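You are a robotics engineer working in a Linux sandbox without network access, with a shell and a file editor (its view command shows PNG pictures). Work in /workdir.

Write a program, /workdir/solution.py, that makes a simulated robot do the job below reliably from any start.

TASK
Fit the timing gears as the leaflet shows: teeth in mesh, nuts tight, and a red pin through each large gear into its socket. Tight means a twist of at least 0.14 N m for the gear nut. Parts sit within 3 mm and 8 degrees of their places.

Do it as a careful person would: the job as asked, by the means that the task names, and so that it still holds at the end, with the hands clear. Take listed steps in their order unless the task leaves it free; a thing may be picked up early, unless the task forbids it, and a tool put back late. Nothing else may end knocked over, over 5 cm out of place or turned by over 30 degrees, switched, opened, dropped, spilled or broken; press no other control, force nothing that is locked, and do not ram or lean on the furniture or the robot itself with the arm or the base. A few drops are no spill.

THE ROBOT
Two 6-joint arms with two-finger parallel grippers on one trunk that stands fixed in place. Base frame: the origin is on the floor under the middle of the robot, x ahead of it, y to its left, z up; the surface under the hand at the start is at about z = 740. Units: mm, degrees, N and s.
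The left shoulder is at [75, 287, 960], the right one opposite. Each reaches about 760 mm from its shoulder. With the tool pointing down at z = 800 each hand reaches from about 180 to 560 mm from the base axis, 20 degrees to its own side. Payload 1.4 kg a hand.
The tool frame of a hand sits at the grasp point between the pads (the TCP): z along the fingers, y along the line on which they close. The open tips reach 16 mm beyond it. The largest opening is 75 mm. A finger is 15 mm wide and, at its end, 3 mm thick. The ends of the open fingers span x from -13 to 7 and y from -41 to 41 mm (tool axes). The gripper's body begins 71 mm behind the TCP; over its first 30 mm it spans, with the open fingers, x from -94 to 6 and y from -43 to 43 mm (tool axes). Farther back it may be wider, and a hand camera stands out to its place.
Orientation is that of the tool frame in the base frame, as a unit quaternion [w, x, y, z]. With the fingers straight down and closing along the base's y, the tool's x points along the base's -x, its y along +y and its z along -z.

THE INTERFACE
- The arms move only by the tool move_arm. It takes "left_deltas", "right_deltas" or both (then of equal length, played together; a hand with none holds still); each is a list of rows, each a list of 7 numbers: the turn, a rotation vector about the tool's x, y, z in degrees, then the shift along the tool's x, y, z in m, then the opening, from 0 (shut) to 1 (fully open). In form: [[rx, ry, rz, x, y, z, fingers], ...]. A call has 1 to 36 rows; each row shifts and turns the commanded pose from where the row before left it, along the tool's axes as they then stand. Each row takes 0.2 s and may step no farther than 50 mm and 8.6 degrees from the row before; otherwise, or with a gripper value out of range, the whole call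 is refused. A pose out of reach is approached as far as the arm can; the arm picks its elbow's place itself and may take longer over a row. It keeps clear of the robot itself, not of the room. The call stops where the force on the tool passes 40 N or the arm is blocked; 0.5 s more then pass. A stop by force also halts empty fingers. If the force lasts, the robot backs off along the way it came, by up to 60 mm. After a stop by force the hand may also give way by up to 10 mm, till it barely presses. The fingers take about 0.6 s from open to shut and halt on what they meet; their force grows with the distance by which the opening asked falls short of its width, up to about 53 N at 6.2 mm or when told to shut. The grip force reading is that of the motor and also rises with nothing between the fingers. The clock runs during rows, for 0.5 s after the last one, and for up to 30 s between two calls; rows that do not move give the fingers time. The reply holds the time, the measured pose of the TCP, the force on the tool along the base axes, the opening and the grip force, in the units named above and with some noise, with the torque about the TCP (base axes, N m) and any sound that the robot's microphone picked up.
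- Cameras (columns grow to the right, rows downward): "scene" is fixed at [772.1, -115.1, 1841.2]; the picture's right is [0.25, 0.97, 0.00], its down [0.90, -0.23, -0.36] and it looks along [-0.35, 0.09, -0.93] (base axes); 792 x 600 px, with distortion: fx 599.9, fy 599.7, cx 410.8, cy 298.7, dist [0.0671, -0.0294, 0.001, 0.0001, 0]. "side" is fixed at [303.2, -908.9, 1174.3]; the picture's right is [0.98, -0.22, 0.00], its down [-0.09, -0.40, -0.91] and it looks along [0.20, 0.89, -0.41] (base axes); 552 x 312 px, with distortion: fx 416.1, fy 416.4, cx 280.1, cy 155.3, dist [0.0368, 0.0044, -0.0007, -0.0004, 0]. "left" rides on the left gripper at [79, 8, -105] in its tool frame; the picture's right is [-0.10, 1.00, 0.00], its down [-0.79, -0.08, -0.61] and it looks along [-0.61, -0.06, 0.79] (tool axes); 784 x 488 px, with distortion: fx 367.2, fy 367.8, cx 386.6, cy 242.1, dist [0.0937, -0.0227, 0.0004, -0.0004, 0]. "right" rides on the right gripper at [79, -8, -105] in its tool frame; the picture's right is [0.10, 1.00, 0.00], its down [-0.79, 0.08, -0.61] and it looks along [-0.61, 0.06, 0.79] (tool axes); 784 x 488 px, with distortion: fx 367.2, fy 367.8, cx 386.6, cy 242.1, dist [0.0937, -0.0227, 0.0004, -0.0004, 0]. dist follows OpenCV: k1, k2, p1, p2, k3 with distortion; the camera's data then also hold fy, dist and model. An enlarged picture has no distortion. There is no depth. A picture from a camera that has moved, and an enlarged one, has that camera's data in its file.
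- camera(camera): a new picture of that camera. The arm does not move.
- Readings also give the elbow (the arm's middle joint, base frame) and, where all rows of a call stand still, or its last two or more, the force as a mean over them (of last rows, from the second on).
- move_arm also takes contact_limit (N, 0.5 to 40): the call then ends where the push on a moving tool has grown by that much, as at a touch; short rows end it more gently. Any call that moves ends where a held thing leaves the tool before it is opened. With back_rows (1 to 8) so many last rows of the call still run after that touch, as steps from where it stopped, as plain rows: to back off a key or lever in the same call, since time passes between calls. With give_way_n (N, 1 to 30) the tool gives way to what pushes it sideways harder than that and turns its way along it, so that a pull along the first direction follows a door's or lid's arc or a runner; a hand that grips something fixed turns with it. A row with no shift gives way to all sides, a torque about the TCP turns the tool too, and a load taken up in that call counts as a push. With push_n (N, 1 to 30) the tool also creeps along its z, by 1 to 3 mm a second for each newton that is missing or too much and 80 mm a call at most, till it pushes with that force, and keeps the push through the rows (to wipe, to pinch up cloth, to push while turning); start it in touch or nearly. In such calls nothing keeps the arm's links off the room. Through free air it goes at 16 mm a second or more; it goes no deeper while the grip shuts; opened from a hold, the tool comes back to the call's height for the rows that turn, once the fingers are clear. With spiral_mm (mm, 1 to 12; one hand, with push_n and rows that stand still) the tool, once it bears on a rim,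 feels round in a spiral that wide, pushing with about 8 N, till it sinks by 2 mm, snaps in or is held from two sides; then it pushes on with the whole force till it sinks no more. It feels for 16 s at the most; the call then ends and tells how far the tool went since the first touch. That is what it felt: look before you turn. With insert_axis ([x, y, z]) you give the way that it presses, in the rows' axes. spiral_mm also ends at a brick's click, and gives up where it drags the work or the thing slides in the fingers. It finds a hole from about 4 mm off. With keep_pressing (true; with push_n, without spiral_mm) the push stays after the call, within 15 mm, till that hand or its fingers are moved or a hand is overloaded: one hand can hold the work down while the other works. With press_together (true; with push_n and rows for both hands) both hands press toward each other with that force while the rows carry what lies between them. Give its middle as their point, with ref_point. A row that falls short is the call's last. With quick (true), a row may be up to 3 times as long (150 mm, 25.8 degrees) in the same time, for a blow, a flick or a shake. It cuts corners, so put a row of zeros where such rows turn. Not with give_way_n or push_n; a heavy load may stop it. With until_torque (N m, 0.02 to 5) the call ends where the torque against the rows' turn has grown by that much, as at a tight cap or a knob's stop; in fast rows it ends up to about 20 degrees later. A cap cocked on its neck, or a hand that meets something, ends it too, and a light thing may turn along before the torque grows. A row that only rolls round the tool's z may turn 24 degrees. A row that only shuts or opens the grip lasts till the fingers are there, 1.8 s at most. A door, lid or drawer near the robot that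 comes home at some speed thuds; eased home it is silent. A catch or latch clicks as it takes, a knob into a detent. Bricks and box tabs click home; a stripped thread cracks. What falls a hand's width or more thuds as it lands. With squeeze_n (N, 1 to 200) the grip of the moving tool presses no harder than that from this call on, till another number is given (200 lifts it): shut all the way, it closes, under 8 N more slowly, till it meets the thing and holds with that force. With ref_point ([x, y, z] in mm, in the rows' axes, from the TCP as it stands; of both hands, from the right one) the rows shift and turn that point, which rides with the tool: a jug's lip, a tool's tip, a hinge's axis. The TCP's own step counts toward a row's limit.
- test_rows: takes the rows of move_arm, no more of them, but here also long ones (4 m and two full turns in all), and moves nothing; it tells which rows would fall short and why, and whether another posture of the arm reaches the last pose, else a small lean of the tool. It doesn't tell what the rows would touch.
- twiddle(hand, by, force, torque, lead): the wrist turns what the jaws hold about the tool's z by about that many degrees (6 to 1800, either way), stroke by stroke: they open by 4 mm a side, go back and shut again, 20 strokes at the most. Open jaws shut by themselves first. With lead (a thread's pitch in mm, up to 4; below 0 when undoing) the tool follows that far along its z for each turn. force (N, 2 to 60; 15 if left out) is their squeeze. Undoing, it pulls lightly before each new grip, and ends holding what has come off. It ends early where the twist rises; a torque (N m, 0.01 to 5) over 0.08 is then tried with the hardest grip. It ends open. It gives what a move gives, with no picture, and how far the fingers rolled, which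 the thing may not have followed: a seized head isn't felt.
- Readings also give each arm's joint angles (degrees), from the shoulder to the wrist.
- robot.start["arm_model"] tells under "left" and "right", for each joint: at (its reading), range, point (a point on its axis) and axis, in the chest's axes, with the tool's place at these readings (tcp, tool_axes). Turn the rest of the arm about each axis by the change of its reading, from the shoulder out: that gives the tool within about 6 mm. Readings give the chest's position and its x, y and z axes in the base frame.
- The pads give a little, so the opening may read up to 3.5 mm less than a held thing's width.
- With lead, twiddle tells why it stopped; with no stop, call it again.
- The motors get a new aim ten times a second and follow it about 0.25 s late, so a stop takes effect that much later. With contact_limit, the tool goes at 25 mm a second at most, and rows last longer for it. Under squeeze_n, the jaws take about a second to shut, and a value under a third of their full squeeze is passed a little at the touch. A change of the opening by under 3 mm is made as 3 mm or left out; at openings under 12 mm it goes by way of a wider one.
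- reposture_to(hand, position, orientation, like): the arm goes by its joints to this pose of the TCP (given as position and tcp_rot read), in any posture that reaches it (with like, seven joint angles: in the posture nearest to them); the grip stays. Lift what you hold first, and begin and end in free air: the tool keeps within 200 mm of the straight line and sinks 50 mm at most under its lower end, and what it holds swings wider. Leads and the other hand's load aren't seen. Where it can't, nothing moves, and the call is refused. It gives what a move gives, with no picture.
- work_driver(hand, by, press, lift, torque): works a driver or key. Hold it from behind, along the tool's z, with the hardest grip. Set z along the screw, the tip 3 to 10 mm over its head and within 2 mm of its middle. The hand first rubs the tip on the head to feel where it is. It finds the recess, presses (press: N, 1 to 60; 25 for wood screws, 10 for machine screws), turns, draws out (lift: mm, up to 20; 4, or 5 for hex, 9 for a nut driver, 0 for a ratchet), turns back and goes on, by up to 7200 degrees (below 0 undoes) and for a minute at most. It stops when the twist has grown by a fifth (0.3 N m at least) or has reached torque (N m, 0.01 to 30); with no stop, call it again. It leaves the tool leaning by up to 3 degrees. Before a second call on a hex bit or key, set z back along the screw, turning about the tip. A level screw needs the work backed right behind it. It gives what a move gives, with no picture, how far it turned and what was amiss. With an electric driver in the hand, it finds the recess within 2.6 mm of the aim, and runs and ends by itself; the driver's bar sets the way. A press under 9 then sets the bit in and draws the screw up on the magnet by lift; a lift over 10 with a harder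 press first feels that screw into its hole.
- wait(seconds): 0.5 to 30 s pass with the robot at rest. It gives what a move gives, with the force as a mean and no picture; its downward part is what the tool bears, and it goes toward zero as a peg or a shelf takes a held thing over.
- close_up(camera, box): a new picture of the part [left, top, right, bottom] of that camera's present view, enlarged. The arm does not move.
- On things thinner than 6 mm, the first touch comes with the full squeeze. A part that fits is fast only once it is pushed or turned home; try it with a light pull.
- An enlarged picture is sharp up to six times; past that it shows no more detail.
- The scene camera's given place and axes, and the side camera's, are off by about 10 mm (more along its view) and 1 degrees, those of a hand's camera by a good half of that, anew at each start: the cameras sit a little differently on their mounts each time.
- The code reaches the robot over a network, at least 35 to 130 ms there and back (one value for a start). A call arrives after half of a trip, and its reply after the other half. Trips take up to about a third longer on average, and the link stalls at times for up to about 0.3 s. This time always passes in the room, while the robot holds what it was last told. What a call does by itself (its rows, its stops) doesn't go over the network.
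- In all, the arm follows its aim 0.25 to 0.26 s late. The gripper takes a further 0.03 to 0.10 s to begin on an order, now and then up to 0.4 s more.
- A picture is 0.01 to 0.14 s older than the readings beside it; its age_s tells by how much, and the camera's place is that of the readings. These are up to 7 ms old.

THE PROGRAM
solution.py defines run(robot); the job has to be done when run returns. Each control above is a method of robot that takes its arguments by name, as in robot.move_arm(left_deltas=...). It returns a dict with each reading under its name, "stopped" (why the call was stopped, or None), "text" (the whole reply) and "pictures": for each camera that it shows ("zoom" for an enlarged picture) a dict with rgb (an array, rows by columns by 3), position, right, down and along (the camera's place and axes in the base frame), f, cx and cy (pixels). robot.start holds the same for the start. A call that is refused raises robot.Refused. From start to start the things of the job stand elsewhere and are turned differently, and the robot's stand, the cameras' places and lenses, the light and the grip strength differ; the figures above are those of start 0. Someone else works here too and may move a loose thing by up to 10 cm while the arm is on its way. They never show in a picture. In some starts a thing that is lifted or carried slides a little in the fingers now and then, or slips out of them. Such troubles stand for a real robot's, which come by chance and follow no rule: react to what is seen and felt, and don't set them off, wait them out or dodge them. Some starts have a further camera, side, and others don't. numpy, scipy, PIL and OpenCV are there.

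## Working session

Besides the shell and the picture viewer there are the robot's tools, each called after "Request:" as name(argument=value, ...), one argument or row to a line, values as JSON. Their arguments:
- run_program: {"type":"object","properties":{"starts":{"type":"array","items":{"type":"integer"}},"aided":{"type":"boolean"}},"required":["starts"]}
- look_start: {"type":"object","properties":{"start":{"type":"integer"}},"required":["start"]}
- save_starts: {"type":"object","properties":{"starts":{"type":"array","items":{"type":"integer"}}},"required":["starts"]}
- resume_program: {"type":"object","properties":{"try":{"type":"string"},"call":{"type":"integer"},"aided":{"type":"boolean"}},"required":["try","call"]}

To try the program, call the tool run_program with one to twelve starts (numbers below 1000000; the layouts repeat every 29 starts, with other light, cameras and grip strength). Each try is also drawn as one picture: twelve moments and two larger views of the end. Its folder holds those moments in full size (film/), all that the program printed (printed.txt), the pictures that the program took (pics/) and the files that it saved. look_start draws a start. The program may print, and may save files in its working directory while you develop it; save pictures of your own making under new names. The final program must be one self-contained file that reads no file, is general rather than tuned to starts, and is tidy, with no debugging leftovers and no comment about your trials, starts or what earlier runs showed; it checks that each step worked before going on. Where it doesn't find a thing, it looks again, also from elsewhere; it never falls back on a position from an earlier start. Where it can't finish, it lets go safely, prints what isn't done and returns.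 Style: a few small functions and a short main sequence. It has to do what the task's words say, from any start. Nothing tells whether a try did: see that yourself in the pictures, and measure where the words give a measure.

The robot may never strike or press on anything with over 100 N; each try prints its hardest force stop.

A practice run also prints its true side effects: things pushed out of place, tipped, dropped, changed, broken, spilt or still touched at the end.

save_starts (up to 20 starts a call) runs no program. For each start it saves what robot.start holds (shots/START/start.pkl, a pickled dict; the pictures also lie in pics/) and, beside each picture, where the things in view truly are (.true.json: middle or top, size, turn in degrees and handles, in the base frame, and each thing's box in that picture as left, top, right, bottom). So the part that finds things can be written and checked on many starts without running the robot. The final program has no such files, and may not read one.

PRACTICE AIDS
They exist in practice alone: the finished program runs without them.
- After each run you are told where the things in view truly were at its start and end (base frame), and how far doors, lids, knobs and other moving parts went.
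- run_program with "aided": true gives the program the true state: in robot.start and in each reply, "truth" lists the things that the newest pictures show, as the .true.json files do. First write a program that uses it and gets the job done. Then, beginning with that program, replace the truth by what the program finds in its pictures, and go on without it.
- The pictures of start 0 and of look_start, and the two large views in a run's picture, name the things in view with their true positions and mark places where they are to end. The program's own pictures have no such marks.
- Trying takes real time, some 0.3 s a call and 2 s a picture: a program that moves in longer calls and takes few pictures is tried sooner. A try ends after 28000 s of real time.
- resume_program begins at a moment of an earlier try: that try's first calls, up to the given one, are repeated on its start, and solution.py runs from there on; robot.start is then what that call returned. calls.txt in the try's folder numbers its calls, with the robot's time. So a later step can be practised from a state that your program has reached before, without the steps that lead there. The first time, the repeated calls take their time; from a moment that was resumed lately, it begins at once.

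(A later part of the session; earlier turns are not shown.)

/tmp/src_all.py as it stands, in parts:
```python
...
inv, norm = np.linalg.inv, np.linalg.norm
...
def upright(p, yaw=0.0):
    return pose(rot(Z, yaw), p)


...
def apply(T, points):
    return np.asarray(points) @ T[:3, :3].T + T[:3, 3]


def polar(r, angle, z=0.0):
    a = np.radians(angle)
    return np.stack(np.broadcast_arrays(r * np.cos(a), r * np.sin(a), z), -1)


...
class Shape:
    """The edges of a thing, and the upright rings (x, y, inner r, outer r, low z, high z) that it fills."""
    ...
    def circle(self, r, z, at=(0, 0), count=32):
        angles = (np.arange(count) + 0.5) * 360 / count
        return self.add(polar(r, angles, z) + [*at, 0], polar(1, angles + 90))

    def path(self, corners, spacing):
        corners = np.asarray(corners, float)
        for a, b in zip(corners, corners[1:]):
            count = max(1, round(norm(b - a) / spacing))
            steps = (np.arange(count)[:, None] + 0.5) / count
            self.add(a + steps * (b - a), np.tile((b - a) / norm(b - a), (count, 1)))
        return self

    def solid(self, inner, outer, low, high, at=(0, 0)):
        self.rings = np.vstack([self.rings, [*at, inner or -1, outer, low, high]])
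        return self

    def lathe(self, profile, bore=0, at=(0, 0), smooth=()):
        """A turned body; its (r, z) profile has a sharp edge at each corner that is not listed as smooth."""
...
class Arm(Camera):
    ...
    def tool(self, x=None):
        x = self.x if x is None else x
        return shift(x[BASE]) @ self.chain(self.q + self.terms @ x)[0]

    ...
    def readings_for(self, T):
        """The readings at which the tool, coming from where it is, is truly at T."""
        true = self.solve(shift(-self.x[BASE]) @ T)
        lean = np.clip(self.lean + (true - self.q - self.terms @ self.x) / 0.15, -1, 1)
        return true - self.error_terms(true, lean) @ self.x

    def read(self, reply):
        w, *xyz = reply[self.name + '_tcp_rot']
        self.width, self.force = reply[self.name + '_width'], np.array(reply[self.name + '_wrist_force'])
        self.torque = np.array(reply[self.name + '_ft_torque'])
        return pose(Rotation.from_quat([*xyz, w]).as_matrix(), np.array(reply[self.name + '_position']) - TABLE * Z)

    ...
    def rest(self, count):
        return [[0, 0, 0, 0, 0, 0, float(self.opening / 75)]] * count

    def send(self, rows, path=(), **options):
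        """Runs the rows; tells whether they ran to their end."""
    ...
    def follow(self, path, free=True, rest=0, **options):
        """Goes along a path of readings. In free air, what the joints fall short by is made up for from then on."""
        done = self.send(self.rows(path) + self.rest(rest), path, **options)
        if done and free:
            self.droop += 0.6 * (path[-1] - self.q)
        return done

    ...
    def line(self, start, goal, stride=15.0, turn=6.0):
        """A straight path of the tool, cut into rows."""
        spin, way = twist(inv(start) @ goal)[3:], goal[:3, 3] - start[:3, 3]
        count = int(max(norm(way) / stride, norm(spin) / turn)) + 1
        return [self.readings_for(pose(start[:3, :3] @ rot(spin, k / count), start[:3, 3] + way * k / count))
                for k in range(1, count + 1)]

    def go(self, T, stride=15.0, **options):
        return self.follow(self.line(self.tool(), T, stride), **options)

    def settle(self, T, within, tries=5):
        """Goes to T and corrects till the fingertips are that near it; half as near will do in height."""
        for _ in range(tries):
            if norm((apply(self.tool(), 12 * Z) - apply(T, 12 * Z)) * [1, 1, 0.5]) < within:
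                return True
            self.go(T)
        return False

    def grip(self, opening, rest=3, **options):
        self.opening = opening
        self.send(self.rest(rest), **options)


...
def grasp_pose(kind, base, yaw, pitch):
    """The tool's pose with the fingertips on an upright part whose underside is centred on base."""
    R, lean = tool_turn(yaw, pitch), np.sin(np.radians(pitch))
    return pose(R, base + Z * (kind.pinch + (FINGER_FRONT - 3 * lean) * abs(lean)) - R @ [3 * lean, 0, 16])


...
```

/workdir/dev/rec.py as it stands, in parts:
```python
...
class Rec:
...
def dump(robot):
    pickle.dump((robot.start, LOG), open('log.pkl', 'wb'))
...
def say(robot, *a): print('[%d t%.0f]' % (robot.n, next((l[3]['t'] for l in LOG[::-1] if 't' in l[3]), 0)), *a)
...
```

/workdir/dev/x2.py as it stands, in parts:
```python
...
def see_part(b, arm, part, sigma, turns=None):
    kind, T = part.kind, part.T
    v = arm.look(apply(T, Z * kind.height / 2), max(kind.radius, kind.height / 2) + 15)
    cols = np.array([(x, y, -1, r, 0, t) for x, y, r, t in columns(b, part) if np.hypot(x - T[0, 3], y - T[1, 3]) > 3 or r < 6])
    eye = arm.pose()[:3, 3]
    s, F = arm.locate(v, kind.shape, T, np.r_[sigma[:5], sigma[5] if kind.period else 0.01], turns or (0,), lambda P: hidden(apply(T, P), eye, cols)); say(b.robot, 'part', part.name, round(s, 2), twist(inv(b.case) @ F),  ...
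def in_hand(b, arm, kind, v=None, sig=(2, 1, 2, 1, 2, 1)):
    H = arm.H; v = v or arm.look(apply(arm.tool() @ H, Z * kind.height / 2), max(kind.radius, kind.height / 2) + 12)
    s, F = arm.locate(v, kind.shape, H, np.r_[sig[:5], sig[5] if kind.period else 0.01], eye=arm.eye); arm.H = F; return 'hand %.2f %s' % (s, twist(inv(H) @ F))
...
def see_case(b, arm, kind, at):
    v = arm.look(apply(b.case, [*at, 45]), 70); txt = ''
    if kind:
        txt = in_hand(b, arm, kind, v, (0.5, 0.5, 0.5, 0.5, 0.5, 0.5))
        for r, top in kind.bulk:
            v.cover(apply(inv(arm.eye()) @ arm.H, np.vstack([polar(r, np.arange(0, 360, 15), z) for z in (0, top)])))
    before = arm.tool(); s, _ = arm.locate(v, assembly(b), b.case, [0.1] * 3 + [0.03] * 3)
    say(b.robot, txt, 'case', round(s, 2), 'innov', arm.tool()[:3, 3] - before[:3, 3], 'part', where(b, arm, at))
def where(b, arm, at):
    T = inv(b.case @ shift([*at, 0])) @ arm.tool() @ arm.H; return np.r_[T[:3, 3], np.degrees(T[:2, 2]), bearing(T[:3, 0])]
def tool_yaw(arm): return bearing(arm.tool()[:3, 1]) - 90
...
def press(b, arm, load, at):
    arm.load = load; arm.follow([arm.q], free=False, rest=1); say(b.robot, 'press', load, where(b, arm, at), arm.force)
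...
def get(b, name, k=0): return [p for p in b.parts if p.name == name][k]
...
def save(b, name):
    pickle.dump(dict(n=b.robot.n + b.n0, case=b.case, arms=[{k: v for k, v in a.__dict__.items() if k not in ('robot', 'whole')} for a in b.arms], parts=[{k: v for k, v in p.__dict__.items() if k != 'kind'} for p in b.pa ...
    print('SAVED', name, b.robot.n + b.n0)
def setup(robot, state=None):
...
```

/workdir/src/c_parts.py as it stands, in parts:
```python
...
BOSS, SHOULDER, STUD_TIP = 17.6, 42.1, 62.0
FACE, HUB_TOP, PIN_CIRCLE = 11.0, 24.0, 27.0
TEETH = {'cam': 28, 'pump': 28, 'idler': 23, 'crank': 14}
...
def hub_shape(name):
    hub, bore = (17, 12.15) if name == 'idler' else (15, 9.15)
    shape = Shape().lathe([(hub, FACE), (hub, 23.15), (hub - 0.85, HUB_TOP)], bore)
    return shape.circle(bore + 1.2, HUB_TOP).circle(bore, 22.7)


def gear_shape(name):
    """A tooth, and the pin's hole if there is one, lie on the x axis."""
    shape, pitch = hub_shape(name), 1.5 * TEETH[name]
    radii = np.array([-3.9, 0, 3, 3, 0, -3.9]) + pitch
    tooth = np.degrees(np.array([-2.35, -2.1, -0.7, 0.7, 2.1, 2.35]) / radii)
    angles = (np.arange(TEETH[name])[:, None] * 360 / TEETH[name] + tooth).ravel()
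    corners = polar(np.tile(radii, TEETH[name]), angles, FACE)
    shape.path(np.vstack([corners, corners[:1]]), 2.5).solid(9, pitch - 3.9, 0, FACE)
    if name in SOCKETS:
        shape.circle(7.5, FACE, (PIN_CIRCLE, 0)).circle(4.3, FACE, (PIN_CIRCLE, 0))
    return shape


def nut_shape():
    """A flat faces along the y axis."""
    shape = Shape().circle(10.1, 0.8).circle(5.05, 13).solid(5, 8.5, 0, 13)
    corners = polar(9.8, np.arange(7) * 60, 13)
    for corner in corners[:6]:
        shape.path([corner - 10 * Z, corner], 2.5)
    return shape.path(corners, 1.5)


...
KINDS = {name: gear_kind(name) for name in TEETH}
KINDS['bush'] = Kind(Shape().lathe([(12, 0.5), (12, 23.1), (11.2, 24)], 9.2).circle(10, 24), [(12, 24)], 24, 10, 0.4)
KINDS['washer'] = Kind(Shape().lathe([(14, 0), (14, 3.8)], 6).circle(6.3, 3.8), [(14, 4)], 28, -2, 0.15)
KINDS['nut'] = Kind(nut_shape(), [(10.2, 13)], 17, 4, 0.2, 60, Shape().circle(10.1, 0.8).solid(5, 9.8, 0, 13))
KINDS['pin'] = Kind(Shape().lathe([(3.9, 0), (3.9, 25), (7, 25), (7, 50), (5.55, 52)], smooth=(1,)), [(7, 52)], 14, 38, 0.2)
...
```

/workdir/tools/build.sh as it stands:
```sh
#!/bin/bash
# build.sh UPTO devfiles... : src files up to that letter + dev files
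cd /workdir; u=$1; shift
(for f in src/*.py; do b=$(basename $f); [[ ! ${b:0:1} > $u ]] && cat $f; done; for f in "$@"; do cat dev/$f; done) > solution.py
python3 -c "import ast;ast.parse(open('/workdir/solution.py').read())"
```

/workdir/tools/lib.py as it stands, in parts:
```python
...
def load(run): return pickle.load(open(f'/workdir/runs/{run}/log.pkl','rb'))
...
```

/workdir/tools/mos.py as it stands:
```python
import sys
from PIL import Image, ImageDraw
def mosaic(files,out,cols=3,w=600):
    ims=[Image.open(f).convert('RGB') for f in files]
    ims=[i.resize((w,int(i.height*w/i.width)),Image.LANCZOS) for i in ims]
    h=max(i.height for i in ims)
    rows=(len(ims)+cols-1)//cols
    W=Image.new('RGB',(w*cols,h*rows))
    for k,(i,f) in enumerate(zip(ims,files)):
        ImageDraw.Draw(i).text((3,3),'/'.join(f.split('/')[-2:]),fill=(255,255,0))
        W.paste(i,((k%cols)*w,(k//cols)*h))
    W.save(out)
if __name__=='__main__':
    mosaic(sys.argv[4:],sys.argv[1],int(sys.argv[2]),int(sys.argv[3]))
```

View /workdir/start0/pics/000_scene.png

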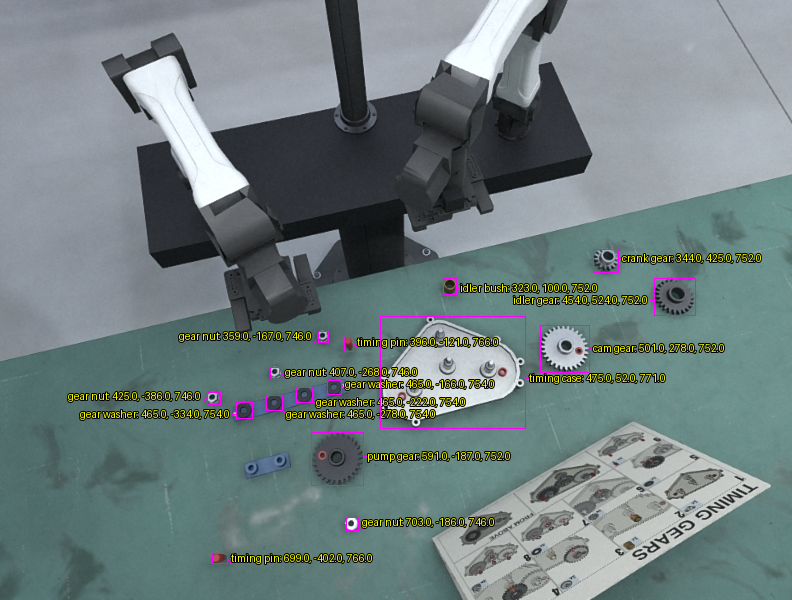

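```bash
cd /workdir; python3 - <<'E'
import re
s=open('src/c_parts.py').read()
s=s.replace("""    hub, bore = (17, 12.15) if name == 'idler' else (15, 9.15)
    shape = Shape().lathe([(hub, FACE), (hub, 23.15), (hub - 0.85, HUB_TOP)], bore)""","""    hub, bore = (16.93, 12.15) if name == 'idler' else (14.95, 9.15)
    shape = Shape().lathe([(hub, FACE), (hub, 23.15), (hub - 0.82, HUB_TOP)], bore)""")
s=s.replace("radii = np.array([-3.9, 0, 3, 3, 0, -3.9]) + pitch","radii = np.array([-3.95, 0, 3, 3, 0, -3.95]) + pitch")
s=s.replace("[-2.35, -2.1, -0.7, 0.7, 2.1, 2.35]","[-2.35, -2.06, -0.68, 0.68, 2.06, 2.35]")
s=s.replace("shape.circle(7.5, FACE, (PIN_CIRCLE, 0))","shape.circle(7.42, FACE, (PIN_CIRCLE, 0))")
s=s.replace("""    shape = Shape().circle(10.1, 0.8).circle(5.05, 13).solid(5, 8.5, 0, 13)
    corners = polar(9.8, np.arange(7) * 60, 13)
    for corner in corners[:6]:
        shape.path([corner - 10 * Z, corner], 2.5)""","""    shape = Shape().circle(10.25, 1.1).circle(5.18, NUT_TOP).solid(5, 8.5, 0, NUT_TOP)
    corners = polar(9.815, np.arange(7) * 60, NUT_TOP)
    for corner in corners[:6]:
        shape.path([corner - 10 * Z, corner], 2.5)""")
s=s.replace("FACE, HUB_TOP, PIN_CIRCLE = 11.0, 24.0, 27.0","FACE, HUB_TOP, PIN_CIRCLE, NUT_TOP = 11.0, 24.0, 27.0, 12.65")
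s=s.replace("Shape().lathe([(12, 0.5), (12, 23.1), (11.2, 24)], 9.2).circle(10, 24)","Shape().lathe([(11.93, 0.6), (11.93, 23.15), (11.15, 24)], 9.2).circle(9.97, 24)")
s=s.replace("Shape().lathe([(14, 0), (14, 3.8)], 6).circle(6.3, 3.8)","Shape().lathe([(13.97, 0), (13.97, 3.9)], 5.6).circle(6.36, 3.9)")
s=s.replace("Shape().circle(10.1, 0.8).solid(5, 9.8, 0, 13)","Shape().circle(10.25, 1.1).solid(5, 9.8, 0, NUT_TOP)")
open('src/c_parts.py','w').write(s)
E
cat > dev/m1.py <<'E'
def run(robot):
    robot = Rec(robot)
    try:
        b = setup(robot, '/workdir/runs/012_start0/state_nut.pkl'); L, R = b.arms; p = get(b, 'nut', 1); at = (0, 0); arm = R; kind = p.kind
        W = lambda z, yaw: b.case @ upright([*at, z], yaw) @ inv(arm.H)
        yaw = 100
        arm.go(W(66, yaw)); see_case(b, arm, kind, at); arm.settle(W(65, yaw), 0.8); see_case(b, arm, kind, at)
        arm.follow(arm.line(arm.tool(), W(60, yaw), 2), free=False); see_case(b, arm, kind, at)
        press(b, arm, -2, at); see_case(b, arm, kind, at)
        z = 60
        for turn in (30, -30, -30, -30):
            y2 = yaw + turn
            arm.follow(arm.line(W(z, yaw), W(z, y2), 2, 5), free=False); yaw = y2
            say(robot, 'turn', yaw, where(b, arm, at), arm.force, arm.torque, arm.q); see_case(b, arm, kind, at)
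        save(b, 'nut2')
    finally:
        dump(robot)
E
tools/build.sh g rec.py x2.py m1.py
```

```text
(no output)
```

Request:
resume_program(
  try="012_start0",
  call=296,
  aided=true,
)

```text
start 0: the program ran to its end; ended at 355 s after 15 calls; force stops 0; side effects: tg nut1 is still touched; picture: runs/013_start0/film.png
truly, at the start (base frame, mm): idler bush middle [323.0, 100.0, 752.0], turned 169.0 degrees; idler gear middle [454.0, 524.0, 752.0], turned 163.0 degrees; gear washer middle [465.0, -166.0, 754.0], turned -90.0 degrees; crank gear middle [344.0, 425.0, 752.0], turned -1.0 degrees; gear washer middle [465.0, -222.0, 754.0], turned -90.0 degrees; cam gear middle [501.0, 278.0, 752.0], turned 61.0 degrees; gear washer middle [465.0, -278.0, 754.0], turned -90.0 degrees; pump gear middle [591.0, -187.0, 752.0], turned -115.0 degrees; gear washer middle [465.0, -334.0, 754.0], turned -90.0 degrees; timing pin middle [699.0, -402.0, 766.0], turned -101.0 degrees; timing pin middle [396.0, -121.0, 766.0], turned 157.0 degrees; gear nut middle [359.0, -167.0, 746.0], turned 82.0 degrees; gear nut middle [407.0, -268.0, 746.0], turned 20.0 degrees; gear nut middle [703.0, -186.0, 746.0], turned 102.0 degrees; gear nut middle [425.0, -386.0, 746.0], turned 141.0 degrees; timing case middle [475.0, 52.0, 771.0], turned -90.0 degrees
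truly, at the end (base frame, mm): idler bush middle [480.0, 50.0, 770.0], turned 164.0 degrees; idler gear middle [480.0, 51.0, 770.0], turned 97.0 degrees; gear washer middle [506.0, 122.0, 784.0], turned -63.0 degrees; crank gear middle [424.0, 50.0, 770.0], turned -32.0 degrees; gear washer middle [481.0, 50.0, 784.0], turned -52.0 degrees; cam gear middle [507.0, 122.0, 770.0], turned 67.0 degrees; gear washer middle [507.0, -23.0, 784.0], turned -51.0 degrees; pump gear middle [507.0, -23.0, 770.0], turned -73.0 degrees; gear washer middle [424.0, 49.0, 784.0], turned -41.0 degrees; timing pin middle [699.0, -402.0, 766.0], turned -101.0 degrees; timing pin middle [396.0, -121.0, 766.0], turned 157.0 degrees; gear nut middle [359.0, -167.0, 746.0], turned 82.0 degrees; gear nut middle [486.0, 45.0, 809.0], turned 9.0 degrees; gear nut middle [703.0, -186.0, 746.0], turned 102.0 degrees; gear nut middle [425.0, -386.0, 746.0], turned 141.0 degrees; timing case middle [475.0, 52.0, 771.0], turned -90.0 degrees
[2 t343] hand 0.76 [ 0.1  -0.17  0.16  0.2   0.1  -0.03] case 0.49 innov [ 0.17 -0.53 -0.4 ] part [  0.06   0.51  65.57   0.41   0.15 100.09]
[3 t343] hand 0.82 [ 0.05 -0.05 -0.03  0.13  0.07 -0.02] case 0.48 innov [ 0.03 -0.01 -0.05] part [  0.15   0.57  65.52   0.52   0.24 100.07]
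[5 t345] hand 0.72 [-0.01 -0.07 -0.03  0.11  0.04 -0.02] case 0.49 innov [0.19 0.31 0.07] part [ 1.62  1.6  63.87 -0.19 -0.35 99.99]
[6 t346] press -2 [  1.94   1.64  64.46  -0.43  -0.4  100.01] [0.7 0.2 1.8]
[7 t346] hand 0.79 [ 0.06 -0.01 -0.06  0.1   0.07 -0.01] case 0.5 innov [-0.11 -0.26 -0.61] part [ 1.6   1.63 63.93 -0.14 -0.32 99.99]
[8 t348] turn 130 [ -0.5    1.58  63.43   0.15  -0.59 130.19] [-3.6 -2.   2.5] [ 0.01 -0.04  0.  ] [ 35.88  60.43  49.88  51.66  72.98 -28.36]
[9 t348] hand 0.61 [ 0.02  0.06 -0.03 -0.07 -0.03 -0.  ] case 0.55 innov [-0.27  0.02  0.1 ] part [ -0.82   2.19  64.02   0.36  -0.86 130.08]
[10 t350] turn 100 [ 3.27  1.6  64.77 -0.88 -0.66 99.94] [0.6 0.9 2.8] [0. 0. 0.] [37.94 56.76 57.23 43.31 86.38  1.17]
[11 t350] hand 0.79 [-0.02 -0.08  0.    0.08  0.02 -0.01] case 0.51 innov [ 0.2  -0.42 -0.71] part [ 3.52  1.32 63.95 -0.74 -0.6  99.67]
[12 t353] turn 70 [ 4.47 -0.76 63.75 -0.71 -0.11 69.75] [-3.3 -4.   2.1] [ 0.01 -0.03  0.01] [39.71 59.71 51.37 49.59 99.55 30.49]
[13 t353] hand 0.74 [ 0.02 -0.02  0.02  0.02  0.01  0.  ] case 0.49 innov [ 0.55 -0.45 -0.35] part [ 5.03 -1.39 63.91 -0.84  0.13 69.71]
[14 t355] turn 40 [ 2.01 -3.08 64.29 -0.76 -0.04 39.82] [-0.7 -0.6  3.4] [ 0.04  0.01 -0.01] [ 40.98  69.46  31.44  69.1  109.11  61.82]
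[15 t355] hand 0.77 [ 0.   -0.04 -0.01  0.03  0.   -0.01] case 0.49 innov [ 1.02 -1.03 -0.66] part [ 2.83 -4.54 63.88 -0.79  0.25 39.82]
SAVED nut2 311
```

```bash
cd /workdir; ls runs/013_start0/ov; python3 tools/mos.py pics/a.png 2 780 runs/013_start0/ov/0005_1.jpg runs/013_start0/ov/0005_2.jpg runs/013_start0/ov/0015_1.jpg runs/013_start0/ov/0015_2.jpg
```

```text
0002_1.jpg
0002_2.jpg
0003_1.jpg
0003_2.jpg
0005_1.jpg
0005_2.jpg
0007_1.jpg
0007_2.jpg
0009_1.jpg
0009_2.jpg
0011_1.jpg
0011_2.jpg
0013_1.jpg
0013_2.jpg
0015_1.jpg
0015_2.jpg
```

View /workdir/pics/a.png

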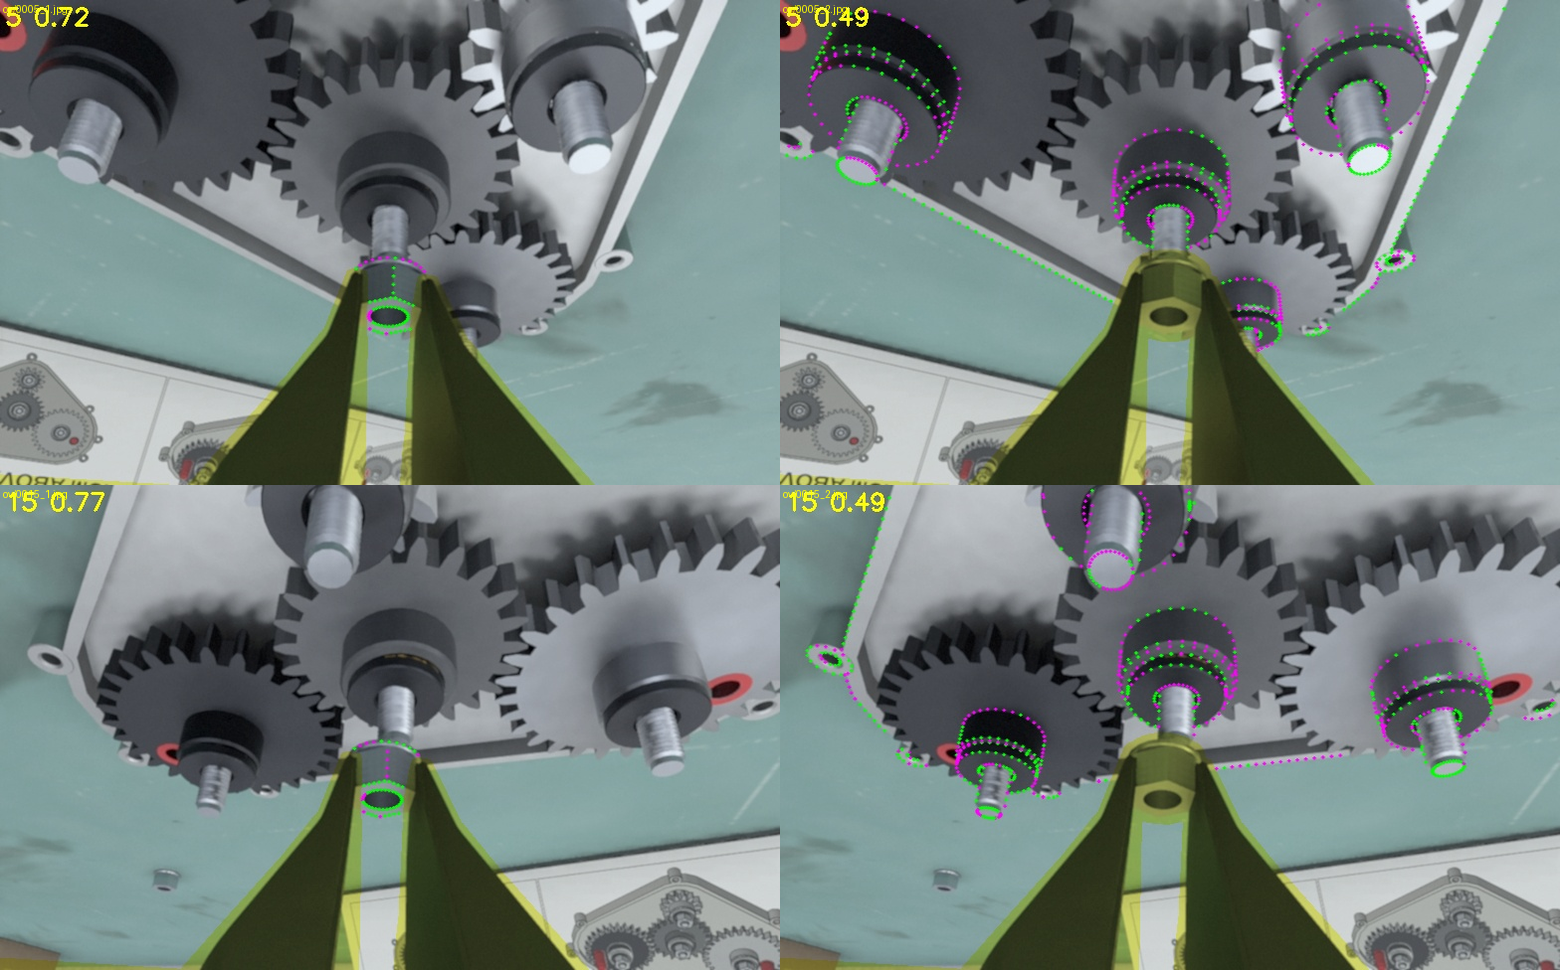

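```bash
cd /workdir; cat > dev/m1.py <<'E'
def run(robot):
    robot = Rec(robot)
    try:
        b = setup(robot, '/workdir/runs/012_start0/state_nut.pkl'); L, R = b.arms; p = get(b, 'nut', 1); at = (0, 0); arm = R; kind = p.kind
        W = lambda z, yaw: b.case @ upright([*at, z], yaw) @ inv(arm.H)
        yaw = 100
        say(robot, in_hand(b, arm, kind, None, (3, 3, 3, 1, 1, 1)))
        say(robot, in_hand(b, arm, kind, None, (3, 3, 3, 1, 1, 1)))
        arm.go(W(66, yaw)); see_case(b, arm, kind, at); arm.settle(W(65, yaw), 0.8); see_case(b, arm, kind, at)
        arm.follow(arm.line(arm.tool(), W(59, yaw), 2), free=False); see_case(b, arm, kind, at)
        save(b, 'nut2')
        arm.send(arm.rest(3), push_n=5, spiral_mm=4, insert_axis=[float(v) for v in -arm.order[2, :3]]); print(robot.last['text'])
        see_case(b, arm, kind, at)
        save(b, 'nut3')
    finally:
        dump(robot)
E
tools/build.sh g rec.py x2.py m1.py
```

```text
(no output)
```

Request:
resume_program(
  try="012_start0",
  call=296,
  aided=true,
)

```text
start 0: the program ran to its end; ended at 357 s after 14 calls; force stops 0; side effects: tg nut1 is still touched; picture: runs/014_start0/film.png
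truly, at the start (base frame, mm): idler bush middle [323.0, 100.0, 752.0], turned 169.0 degrees; idler gear middle [454.0, 524.0, 752.0], turned 163.0 degrees; gear washer middle [465.0, -166.0, 754.0], turned -90.0 degrees; crank gear middle [344.0, 425.0, 752.0], turned -1.0 degrees; gear washer middle [465.0, -222.0, 754.0], turned -90.0 degrees; cam gear middle [501.0, 278.0, 752.0], turned 61.0 degrees; gear washer middle [465.0, -278.0, 754.0], turned -90.0 degrees; pump gear middle [591.0, -187.0, 752.0], turned -115.0 degrees; gear washer middle [465.0, -334.0, 754.0], turned -90.0 degrees; timing pin middle [699.0, -402.0, 766.0], turned -101.0 degrees; timing pin middle [396.0, -121.0, 766.0], turned 157.0 degrees; gear nut middle [359.0, -167.0, 746.0], turned 82.0 degrees; gear nut middle [407.0, -268.0, 746.0], turned 20.0 degrees; gear nut middle [703.0, -186.0, 746.0], turned 102.0 degrees; gear nut middle [425.0, -386.0, 746.0], turned 141.0 degrees; timing case middle [475.0, 52.0, 771.0], turned -90.0 degrees
truly, at the end (base frame, mm): idler bush middle [480.0, 50.0, 770.0], turned 164.0 degrees; idler gear middle [480.0, 51.0, 770.0], turned 97.0 degrees; gear washer middle [506.0, 122.0, 784.0], turned -63.0 degrees; crank gear middle [424.0, 50.0, 770.0], turned -32.0 degrees; gear washer middle [481.0, 50.0, 784.0], turned -52.0 degrees; cam gear middle [507.0, 122.0, 770.0], turned 67.0 degrees; gear washer middle [507.0, -23.0, 784.0], turned -51.0 degrees; pump gear middle [507.0, -22.0, 770.0], turned -73.0 degrees; gear washer middle [424.0, 49.0, 784.0], turned -41.0 degrees; timing pin middle [699.0, -402.0, 766.0], turned -101.0 degrees; timing pin middle [396.0, -121.0, 766.0], turned 157.0 degrees; gear nut middle [359.0, -167.0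, 746.0], turned 82.0 degrees; gear nut middle [480.0, 50.0, 802.0], turned 69.0 degrees; gear nut middle [703.0, -186.0, 746.0], turned 102.0 degrees; gear nut middle [425.0, -386.0, 746.0], turned 141.0 degrees; timing case middle [475.0, 52.0, 771.0], turned -90.0 degrees
[1 t0] hand 0.92 [ 2.11 -2.6  -1.4  -0.36 -0.67 -0.17]
[2 t0] hand 0.93 [ 0.16 -0.16 -0.11 -0.05 -0.14  0.03]
[4 t343] hand 0.91 [-0.09  0.02 -0.14  0.06  0.01  0.01] case 0.51 innov [ 0.49 -0.34  0.12] part [-0.5  -1.64 63.89  0.46  0.29 99.89]
[10 t348] hand 0.86 [-0.03 -0.   -0.02  0.04  0.02  0.01] case 0.49 innov [-0.23  0.25 -0.45] part [  0.65   1.07  67.52  -0.02  -0.2  100.12]
[12 t350] hand 0.86 [ 0.   -0.01 -0.03  0.06  0.04  0.02] case 0.49 innov [ 0.32 -0.27 -0.13] part [ 1.48  1.09 61.5  -0.44  0.04 99.67]
SAVED nut2 308
t: 356.5
left_position: [138.3, 516.8, 1101.3]
left_tcp_rot: [0.249, -0.547, 0.779, 0.176]
left_wrist_force: [-0.5, 0.2, 0.2]
left_mean force: [0.2, -0.04, -0.04]
left_ft_torque: [0.04, 0.01, 0.0]
left_width: 74.8
left_finger_force: 0.0
left_joint angles: [-69.9, -25.4, 0.0, 99.7, 70.2, 90.4, 0.2]
left_elbow: [28.0, 213.0, 1199.2]
right_position: [474.9, 38.7, 815.0]
right_tcp_rot: [0.16, -0.313, 0.933, 0.081]
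right_wrist_force: [0.7, 0.0, -1.0]
right_mean force: [-1.05, -1.13, 4.79]
right_ft_torque: [0.02, 0.0, -0.03]
right_width: 16.0
right_finger_force: 53.0
right_joint angles: [38.3, 58.2, 0.0, 55.7, 45.7, 87.5, 1.6]
right_elbow: [252.1, -149.0, 1099.2]
right joints allow a turn about the tool's z of: [120.0, -120.0]
the right tool went since the first touch: [-1.2, -0.6, -6.5]
chest position: [0.1, 0.1, 960.0]
chest axes: [[1.0, 0.0, 0.0], [0.0, 1.0, 0.0], [0.0, 0.0, 1.0]]
stopped in row 3 (right hand): it sank and bears again, or is held from two sides; the commanded pose is now the measured one
[14 t356] hand 0.94 [-0.04  0.02 -0.03 -0.01 -0.03 -0.  ] case 0.49 innov [-0.06  0.06  0.03] part [ 0.27  0.16 54.82 -0.24  0.32 99.43]
SAVED nut3 310
```

```bash
cd /workdir; cat > dev/m1.py <<'E'
def run(robot):
    robot = Rec(robot)
    try:
        b = setup(robot, '/workdir/runs/014_start0/state_nut3.pkl'); L, R = b.arms; p = get(b, 'nut', 1); at = (0, 0); arm = R; kind = p.kind
        C = apply(b.case, [*at, 0]); z = 55.3; pitch = 24
        def arc(y0, y1, z0, z1):
            n = int(abs(y1 - y0) / 7.5) + 1
            return [arm.readings_for(grasp_pose(kind, C + Z * zz, y, pitch)) for y, zz in zip(np.linspace(y0, y1, n + 1)[1:], np.linspace(z0, z1, n + 1)[1:])]
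        y = tool_yaw(arm); hi, lo = y + 60, y - 60
        for k in range(22):
            arm.load = -2
            t = time.time(); done = arm.follow(arc(y, lo, z, z - (y - lo) / 240), free=False, until_torque=0.3); z -= (y - lo) / 240
            say(robot, 'turn', k, done, 'yaw', round(tool_yaw(arm), 1), 'z', round(z, 1), 'tip', apply(inv(b.case) @ arm.tool(), [0, 0, 16]), arm.force, arm.torque, arm.width, robot.last['stopped'], round(time.time() - t, 1))
            arm.load = 0; arm.follow([arm.q], free=False); arm.grip(31); yn = tool_yaw(arm)
            if k % 3 == 0 or not done:
                p.T = upright(C + z * Z, yn + 60); see_case(b, arm, None, at); see_part(b, arm, p, [0.2, 0.2, 2, 0.3, 0.3, 5])
            if not done: break
            arm.follow(arc(yn, hi, z + 1, z + 1)); say(robot, 'back', tool_yaw(arm), apply(inv(b.case) @ arm.tool(), [0, 0, 16]), arm.force); arm.grip(0); y = hi
        save(b, 'nut4')
    finally:
        dump(robot)
E
tools/build.sh g rec.py x2.py m1.py
```

```text
(no output)
```

Request:
resume_program(
  try="014_start0",
  call=310,
  aided=true,
)

```text
start 0: the program ran to its end; ended at 613 s after 124 calls; force stops 0; side effects: none; picture: runs/015_start0/film.png
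truly, at the start (base frame, mm): idler bush middle [323.0, 100.0, 752.0], turned 169.0 degrees; idler gear middle [454.0, 524.0, 752.0], turned 163.0 degrees; gear washer middle [465.0, -166.0, 754.0], turned -90.0 degrees; crank gear middle [344.0, 425.0, 752.0], turned -1.0 degrees; gear washer middle [465.0, -222.0, 754.0], turned -90.0 degrees; cam gear middle [501.0, 278.0, 752.0], turned 61.0 degrees; gear washer middle [465.0, -278.0, 754.0], turned -90.0 degrees; pump gear middle [591.0, -187.0, 752.0], turned -115.0 degrees; gear washer middle [465.0, -334.0, 754.0], turned -90.0 degrees; timing pin middle [699.0, -402.0, 766.0], turned -101.0 degrees; timing pin middle [396.0, -121.0, 766.0], turned 157.0 degrees; gear nut middle [359.0, -167.0, 746.0], turned 82.0 degrees; gear nut middle [407.0, -268.0, 746.0], turned 20.0 degrees; gear nut middle [703.0, -186.0, 746.0], turned 102.0 degrees; gear nut middle [425.0, -386.0, 746.0], turned 141.0 degrees; timing case middle [475.0, 52.0, 771.0], turned -90.0 degrees
truly, at the end (base frame, mm): idler bush middle [480.0, 50.0, 770.0], turned 164.0 degrees; idler gear middle [480.0, 51.0, 770.0], turned 97.0 degrees; gear washer middle [506.0, 122.0, 784.0], turned -63.0 degrees; crank gear middle [424.0, 50.0, 770.0], turned -32.0 degrees; gear washer middle [480.0, 51.0, 784.0], turned -40.0 degrees; cam gear middle [506.0, 122.0, 770.0], turned 67.0 degrees; gear washer middle [507.0, -23.0, 784.0], turned -51.0 degrees; pump gear middle [506.0, -22.0, 770.0], turned -73.0 degrees; gear washer middle [424.0, 49.0, 784.0], turned -41.0 degrees; timing pin middle [699.0, -402.0, 766.0], turned -101.0 degrees; timing pin middle [396.0, -121.0, 766.0], turned 157.0 degrees; gear nut middle [359.0, -167.0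, 746.0], turned 82.0 degrees; gear nut middle [480.0, 50.0, 793.0], turned 61.0 degrees; gear nut middle [703.0, -186.0, 746.0], turned 102.0 degrees; gear nut middle [425.0, -386.0, 746.0], turned 141.0 degrees; timing case middle [475.0, 52.0, 771.0], turned -90.0 degrees
27 -0.17 40.03]
[73 t505] part nut 0.72 [-0.04 -0.16 50.5  -0.03 -0.14 39.89] was [ 0.    0.   49.05  0.    0.   39.83]
[74 t510] back -260.74415962808257 [-1.48  1.62 55.85] [-1.3  0.5  1.1]
[76 t515] turn 13 True yaw -20.0 z 48.6 tip [-1.24  1.33 54.01] [2.3 2.3 2.9] [-0.13  0.21  0.06] 16.0 None 11.1
[79 t521] back -260.6218783391731 [-0.14  0.84 56.75] [-4.3 -1.9 -0.1]
[81 t527] turn 14 True yaw -20.4 z 48.0 tip [-0.47  0.92 55.72] [0.1 1.  1.2] [0.   0.15 0.03] 16.0 None 11.5
[84 t533] back -260.889611097051 [-0.49 -0.16 53.08] [-1.1 -1.  -0.1]
[86 t538] turn 15 True yaw -20.2 z 47.6 tip [ 0.1   0.1  54.29] [-4.4 -2.8  2.2] [ 0.14 -0.24  0.01] 16.0 None 11.1
[89 t541]  case 0.5 innov [-0.47  0.16 -0.41] part [ 1.82  0.23 46.53 -0.26 -0.29 40.11]
[90 t541] part nut 0.8 [-0.03 -0.13 49.11  0.09 -0.17 39.88] was [ 0.    0.   47.55  0.    0.   39.95]
[91 t545] back -260.5656918070568 [ 0.51  0.86 52.99] [-4.7 -2.   0. ]
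[93 t551] turn 16 True yaw -20.5 z 47.0 tip [-0.54  0.65 52.31] [-2.6 -1.9  2.4] [-0.01 -0.05  0.04] 16.0 None 11.6
[96 t557] back -260.5324149745392 [ 0.46  1.78 53.  ] [ 3.1  1.7 -1.3]
[98 t563] turn 17 True yaw -20.2 z 46.6 tip [-0.29  1.18 53.77] [2.1 2.  1.3] [0.05 0.17 0.04] 16.0 None 12.2
[101 t570] back -260.7730776975427 [ 1.82  2.5  57.21] [-0.4  0.3  0.4]
[103 t575] turn 18 True yaw -20.3 z 46.0 tip [ 0.28  0.6  55.39] [-2.1 -1.6  4.1] [-0.1   0.03 -0.01] 16.0 None 12.4
[106 t578]  case 0.48 innov [ 0.08 -0.6  -0.32] part [ 2.31 -0.87 45.76 -0.49  0.27 39.72]
[107 t578] part nut 0.75 [-0.05 -0.12 47.56  0.05 -0.14 39.46] was [ 0.    0.   46.05  0.    0.   39.52]
[108 t582] back -260.34184946551073 [ 0.89  2.4  54.05] [2.8 1.2 0.1]
[110 t588] turn 19 True yaw -20.8 z 45.6 tip [-0.69  0.58 51.16] [-3.1 -2.9  1.8] [ 0.06 -0.14  0.05] 16.0 None 12.5
[113 t594] back -260.73205563130176 [ 1.    1.59 54.82] [-2.7 -1.6 -0.4]
[115 t599] turn 20 True yaw -20.4 z 45.0 tip [-0.12  0.49 52.53] [-3.2 -1.5  3. ] [-0.13  0.11  0.  ] 16.0 None 13.2
[118 t606] back -260.77515809167494 [-1.53 -0.66 50.85] [-3.3 -1.9 -0.3]
[120 t610] turn 21 False yaw 31.5 z 44.6 tip [-0.01  0.25 51.94] [ 0.4 -0.5  0.4] [ 0.1   0.09 -0.18] 16.0 stopped in row 11 (right hand): the torque grew by the amount asked; the commanded pose is now the measured one 8.2
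[123 t612]  case 0.5 innov [ 0.28 -0.35 -0.2 ] part [ 3.62  2.77 47.61 -0.69 -0.38 92.44]
[124 t612] part nut 0.78 [ 0.    0.03 46.34 -0.01 -0.06 91.16] was [ 0.    0.   44.55  0.    0.   92.34]
SAVED nut4 434
```

```bash
cd /workdir; head -30 runs/015_start0/printed.txt; python3 - <<'E'
import pickle
s,L=pickle.load(open('runs/015_start0/log.pkl','rb'))
t=0
for l in L[:24]+L[-16:]:
    k=l[2]; print(l[0],len(k.get('right_deltas',[])),[a for a in k if 'deltas' not in a],l[3].get('t'),round(l[4],1))
print(sum(l[4] for l in L))
print(L[-5][3]['text'])
E
ls -la --time-style=full-iso runs/015_start0 | head
```

```text
[1 t359] turn 0 True yaw -20.5 z 55.0 tip [-2.3  -0.54 60.08] [-2.2 -3.5  1.7] [ 0.11 -0.07  0.05] 16.0 None 8.5
[4 t362]  case 0.45 innov [ 0.41  0.02 -0.37] part [ 0.19 -0.91 54.56 -0.36 -0.01 39.75]
[5 t362] part nut 0.78 [-0.12 -0.27 54.94  0.02 -0.32 39.53] was [ 0.    0.   55.05  0.    0.   39.43]
[6 t366] back -260.48498581720423 [-5.33 -2.43 57.84] [-1.1 -1.   0.6]
[8 t372] turn 1 True yaw -20.7 z 54.6 tip [ 2.19  0.83 66.82] [-3.7 -3.2  2.3] [ 0.02 -0.03  0.  ] 0.0 None 10.5
[11 t378] back -260.79896482806527 [-3.42 -0.73 56.25] [-2.  -1.2  0.1]
[13 t383] turn 2 True yaw -20.3 z 54.0 tip [ 1.47 -0.48 67.3 ] [-4.  -3.5  2.7] [-0.04  0.02  0.06] 16.0 None 13.3
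[16 t390] back -260.4785474590468 [ 1.28  2.55 65.91] [3.  1.6 0. ]
[18 t395] turn 3 True yaw -20.3 z 53.6 tip [ 2.06 -1.34 66.88] [-3.2 -3.3  2.5] [ 0.05 -0.06  0.05] 15.5 None 10.9
[21 t398]  case 0.49 innov [-0.25 -0.12 -1.09] part [ 5.45 -0.58 59.55 -1.31 -0.34 39.96]
[22 t398] part nut 0.81 [-0.09 -0.2  53.89 -0.   -0.26 39.38] was [ 0.    0.   53.55  0.    0.   39.79]
[23 t402] back -260.7652185275689 [ 1.    2.31 63.65] [0.9 0.  0.2]
[25 t407] turn 4 True yaw -20.2 z 53.0 tip [ 2.13 -0.1  68.68] [1.5 2.3 4.8] [-0.05  0.08  0.04] 15.8 None 11.6
[28 t414] back -260.4955007722666 [-1.57 -0.24 60.05] [-2.5 -1.3 -0.3]
[30 t419] turn 5 True yaw -20.5 z 52.6 tip [ 1.35 -0.39 61.43] [-2.8 -1.8  2.4] [-0.13  0.08  0.04] 16.0 None 11.6
[33 t425] back -260.6982587046108 [ 1.14  1.63 58.69] [2.6 2.4 0.1]
[35 t431] turn 6 True yaw -20.3 z 52.0 tip [ 1.73  0.2  60.54] [2.4 1.5 3.6] [-0.13  0.12  0.03] 16.0 None 12.2
[38 t433]  case 0.49 innov [-0.32 -0.33 -0.38] part [ 5.    0.45 52.12 -0.85 -0.76 39.8 ]
[39 t433] part nut 0.79 [-0.05 -0.18 52.48 -0.01 -0.19 39.4 ] was [ 0.    0.   52.05  0.    0.   39.6 ]
[40 t437] back -260.8370362771304 [ 0.14  1.36 58.44] [-2.3 -1.2  0.5]
[42 t443] turn 7 True yaw -21.0 z 51.6 tip [11.86  0.96 68.63] [-3.3 -2.8  2.5] [ 0.02 -0.03  0.02] 0.0 None 9.4
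[45 t450] back -260.9163924858768 [ 0.39  1.3  61.23] [-2.2 -1.6  0.2]
[47 t456] turn 8 True yaw -21.1 z 51.0 tip [11.76 -0.71 68.4 ] [-1.8 -2.2  4. ] [-0.02 -0.01  0.01] 0.0 None 11.3
[50 t462] back -260.6821973319686 [ 2.09  2.92 62.37] [-2.7 -1.1 -0.9]
[52 t467] turn 9 True yaw -20.2 z 50.6 tip [ 2.73 -0.48 66.21] [1.  2.2 5.2] [-0.2   0.1   0.04] 15.8 None 10.9
[55 t470]  case 0.5 innov [-0.26 -0.24 -0.46] part [ 5.09 -1.27 59.58 -1.59  0.26 40.2 ]
[56 t470] part nut 0.78 [-0.06 -0.1  51.99  0.04 -0.21 39.06] was [ 0.    0.   50.55  0.    0.   40.06]
[57 t474] back -260.6937808006626 [ 0.81  1.86 58.76] [3.  2.2 0.1]
[59 t480] turn 10 True yaw -20.0 z 50.0 tip [ 1.19  0.23 60.41] [0.2 0.7 3.8] [-0.08  0.08  0.03] 16.0 None 11.1
[62 t486] back -260.47678880911815 [-0.    1.02 57.71] [2.7 1.8 0.3]
move_arm 9 ['until_torque'] 359.1 8.5
move_arm 1 [] 359.9 3.1
move_arm 3 [] 361.6 3.2
close_up 0 ['camera', 'box'] None 0.9
close_up 0 ['camera', 'box'] None 0.9
move_arm 16 [] 365.9 2.4
move_arm 3 [] 367.3 1.2
move_arm 17 ['until_torque'] 371.5 10.4
move_arm 1 [] 372.3 2.4
move_arm 3 [] 373.7 2.0
move_arm 17 [] 377.8 2.7
move_arm 3 [] 379.2 4.2
move_arm 17 ['until_torque'] 383.2 13.2
move_arm 1 [] 384.1 2.9
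move_arm 3 [] 385.5 1.8
move_arm 16 [] 389.5 2.9
move_arm 3 [] 391.0 3.0
move_arm 17 ['until_torque'] 395.1 10.9
move_arm 1 [] 395.9 2.1
move_arm 3 [] 397.5 1.8
close_up 0 ['camera', 'box'] None 0.8
close_up 0 ['camera', 'box'] None 0.8
move_arm 16 [] 401.8 2.5
move_arm 3 [] 403.2 3.6
move_arm 3 [] 583.5 3.4
move_arm 17 ['until_torque'] 587.7 12.5
move_arm 1 [] 588.6 2.4
move_arm 3 [] 589.8 1.3
move_arm 17 [] 593.9 2.1
move_arm 3 [] 595.4 3.7
move_arm 17 ['until_torque'] 599.4 13.2
move_arm 1 [] 600.2 2.9
move_arm 3 [] 601.7 1.9
move_arm 16 [] 605.6 2.4
move_arm 3 [] 607.1 3.2
move_arm 17 ['until_torque'] 610.0 8.2
move_arm 1 [] 610.9 2.3
move_arm 3 [] 612.4 2.0
close_up 0 ['camera', 'box'] None 0.8
close_up 0 ['camera', 'box'] None 0.8
466.3625009059906
t: 610.0
left_position: [138.2, 516.7, 1101.6]
left_tcp_rot: [0.249, -0.547, 0.779, 0.177]
left_wrist_force: [-0.9, 0.4, 0.4]
left_ft_torque: [0.0, 0.0, 0.0]
left_width: 74.8
left_finger_force: 0.1
left_joint angles: [-69.9, -25.3, 0.0, 99.6, 70.2, 90.3, 0.1]
left_elbow: [28.1, 212.9, 1199.0]
right_position: [475.5, 40.0, 804.6]
right_tcp_rot: [0.166, -0.247, 0.952, 0.068]
right_wrist_force: [0.4, -0.5, 0.4]
right_ft_torque: [0.1, 0.09, -0.18]
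right_width: 16.0
right_finger_force: 53.3
right_joint angles: [38.7, 58.9, 0.0, 56.6, 43.9, 90.6, 9.5]
right_elbow: [251.9, -145.9, 1096.1]
right joints allow a turn about the tool's z of: [110.0, -130.0]
chest position: [0.1, 0.1, 960.0]
chest axes: [[1.0, 0.0, 0.0], [0.0, 1.0, 0.0], [0.0, 0.0, 1.0]]
stopped in row 11 (right hand): the torque grew by the amount asked; the commanded pose is now the measured one
total 10060
drwxr-xr-x  5 agent agent    4096 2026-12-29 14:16:21.350149797 +0000 .
drwxr-xr-x 15 agent agent    4096 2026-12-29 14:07:44.090127980 +0000 ..
-rw-r--r--  1 agent agent    8916 1970-01-01 00:00:00.000000000 +0000 calls.txt
drwxr-xr-x  2 agent agent    4096 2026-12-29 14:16:21.334149797 +0000 film
-rw-r--r--  1 agent agent 1132638 1970-01-01 00:00:00.000000000 +0000 film.png
-rw-r--r--  1 agent agent 4797717 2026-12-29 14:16:08.586149259 +0000 log.pkl
drwxr-xr-x  2 agent agent    4096 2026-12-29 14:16:08.566149258 +0000 ov
drwxr-xr-x  2 agent agent    4096 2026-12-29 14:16:08.511254912 +0000 pics
-rw-r--r--  1 agent agent    5666 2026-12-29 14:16:08.582149259 +0000 printed.txt
```

View /workdir/runs/015_start0/ov/0124_1.jpg

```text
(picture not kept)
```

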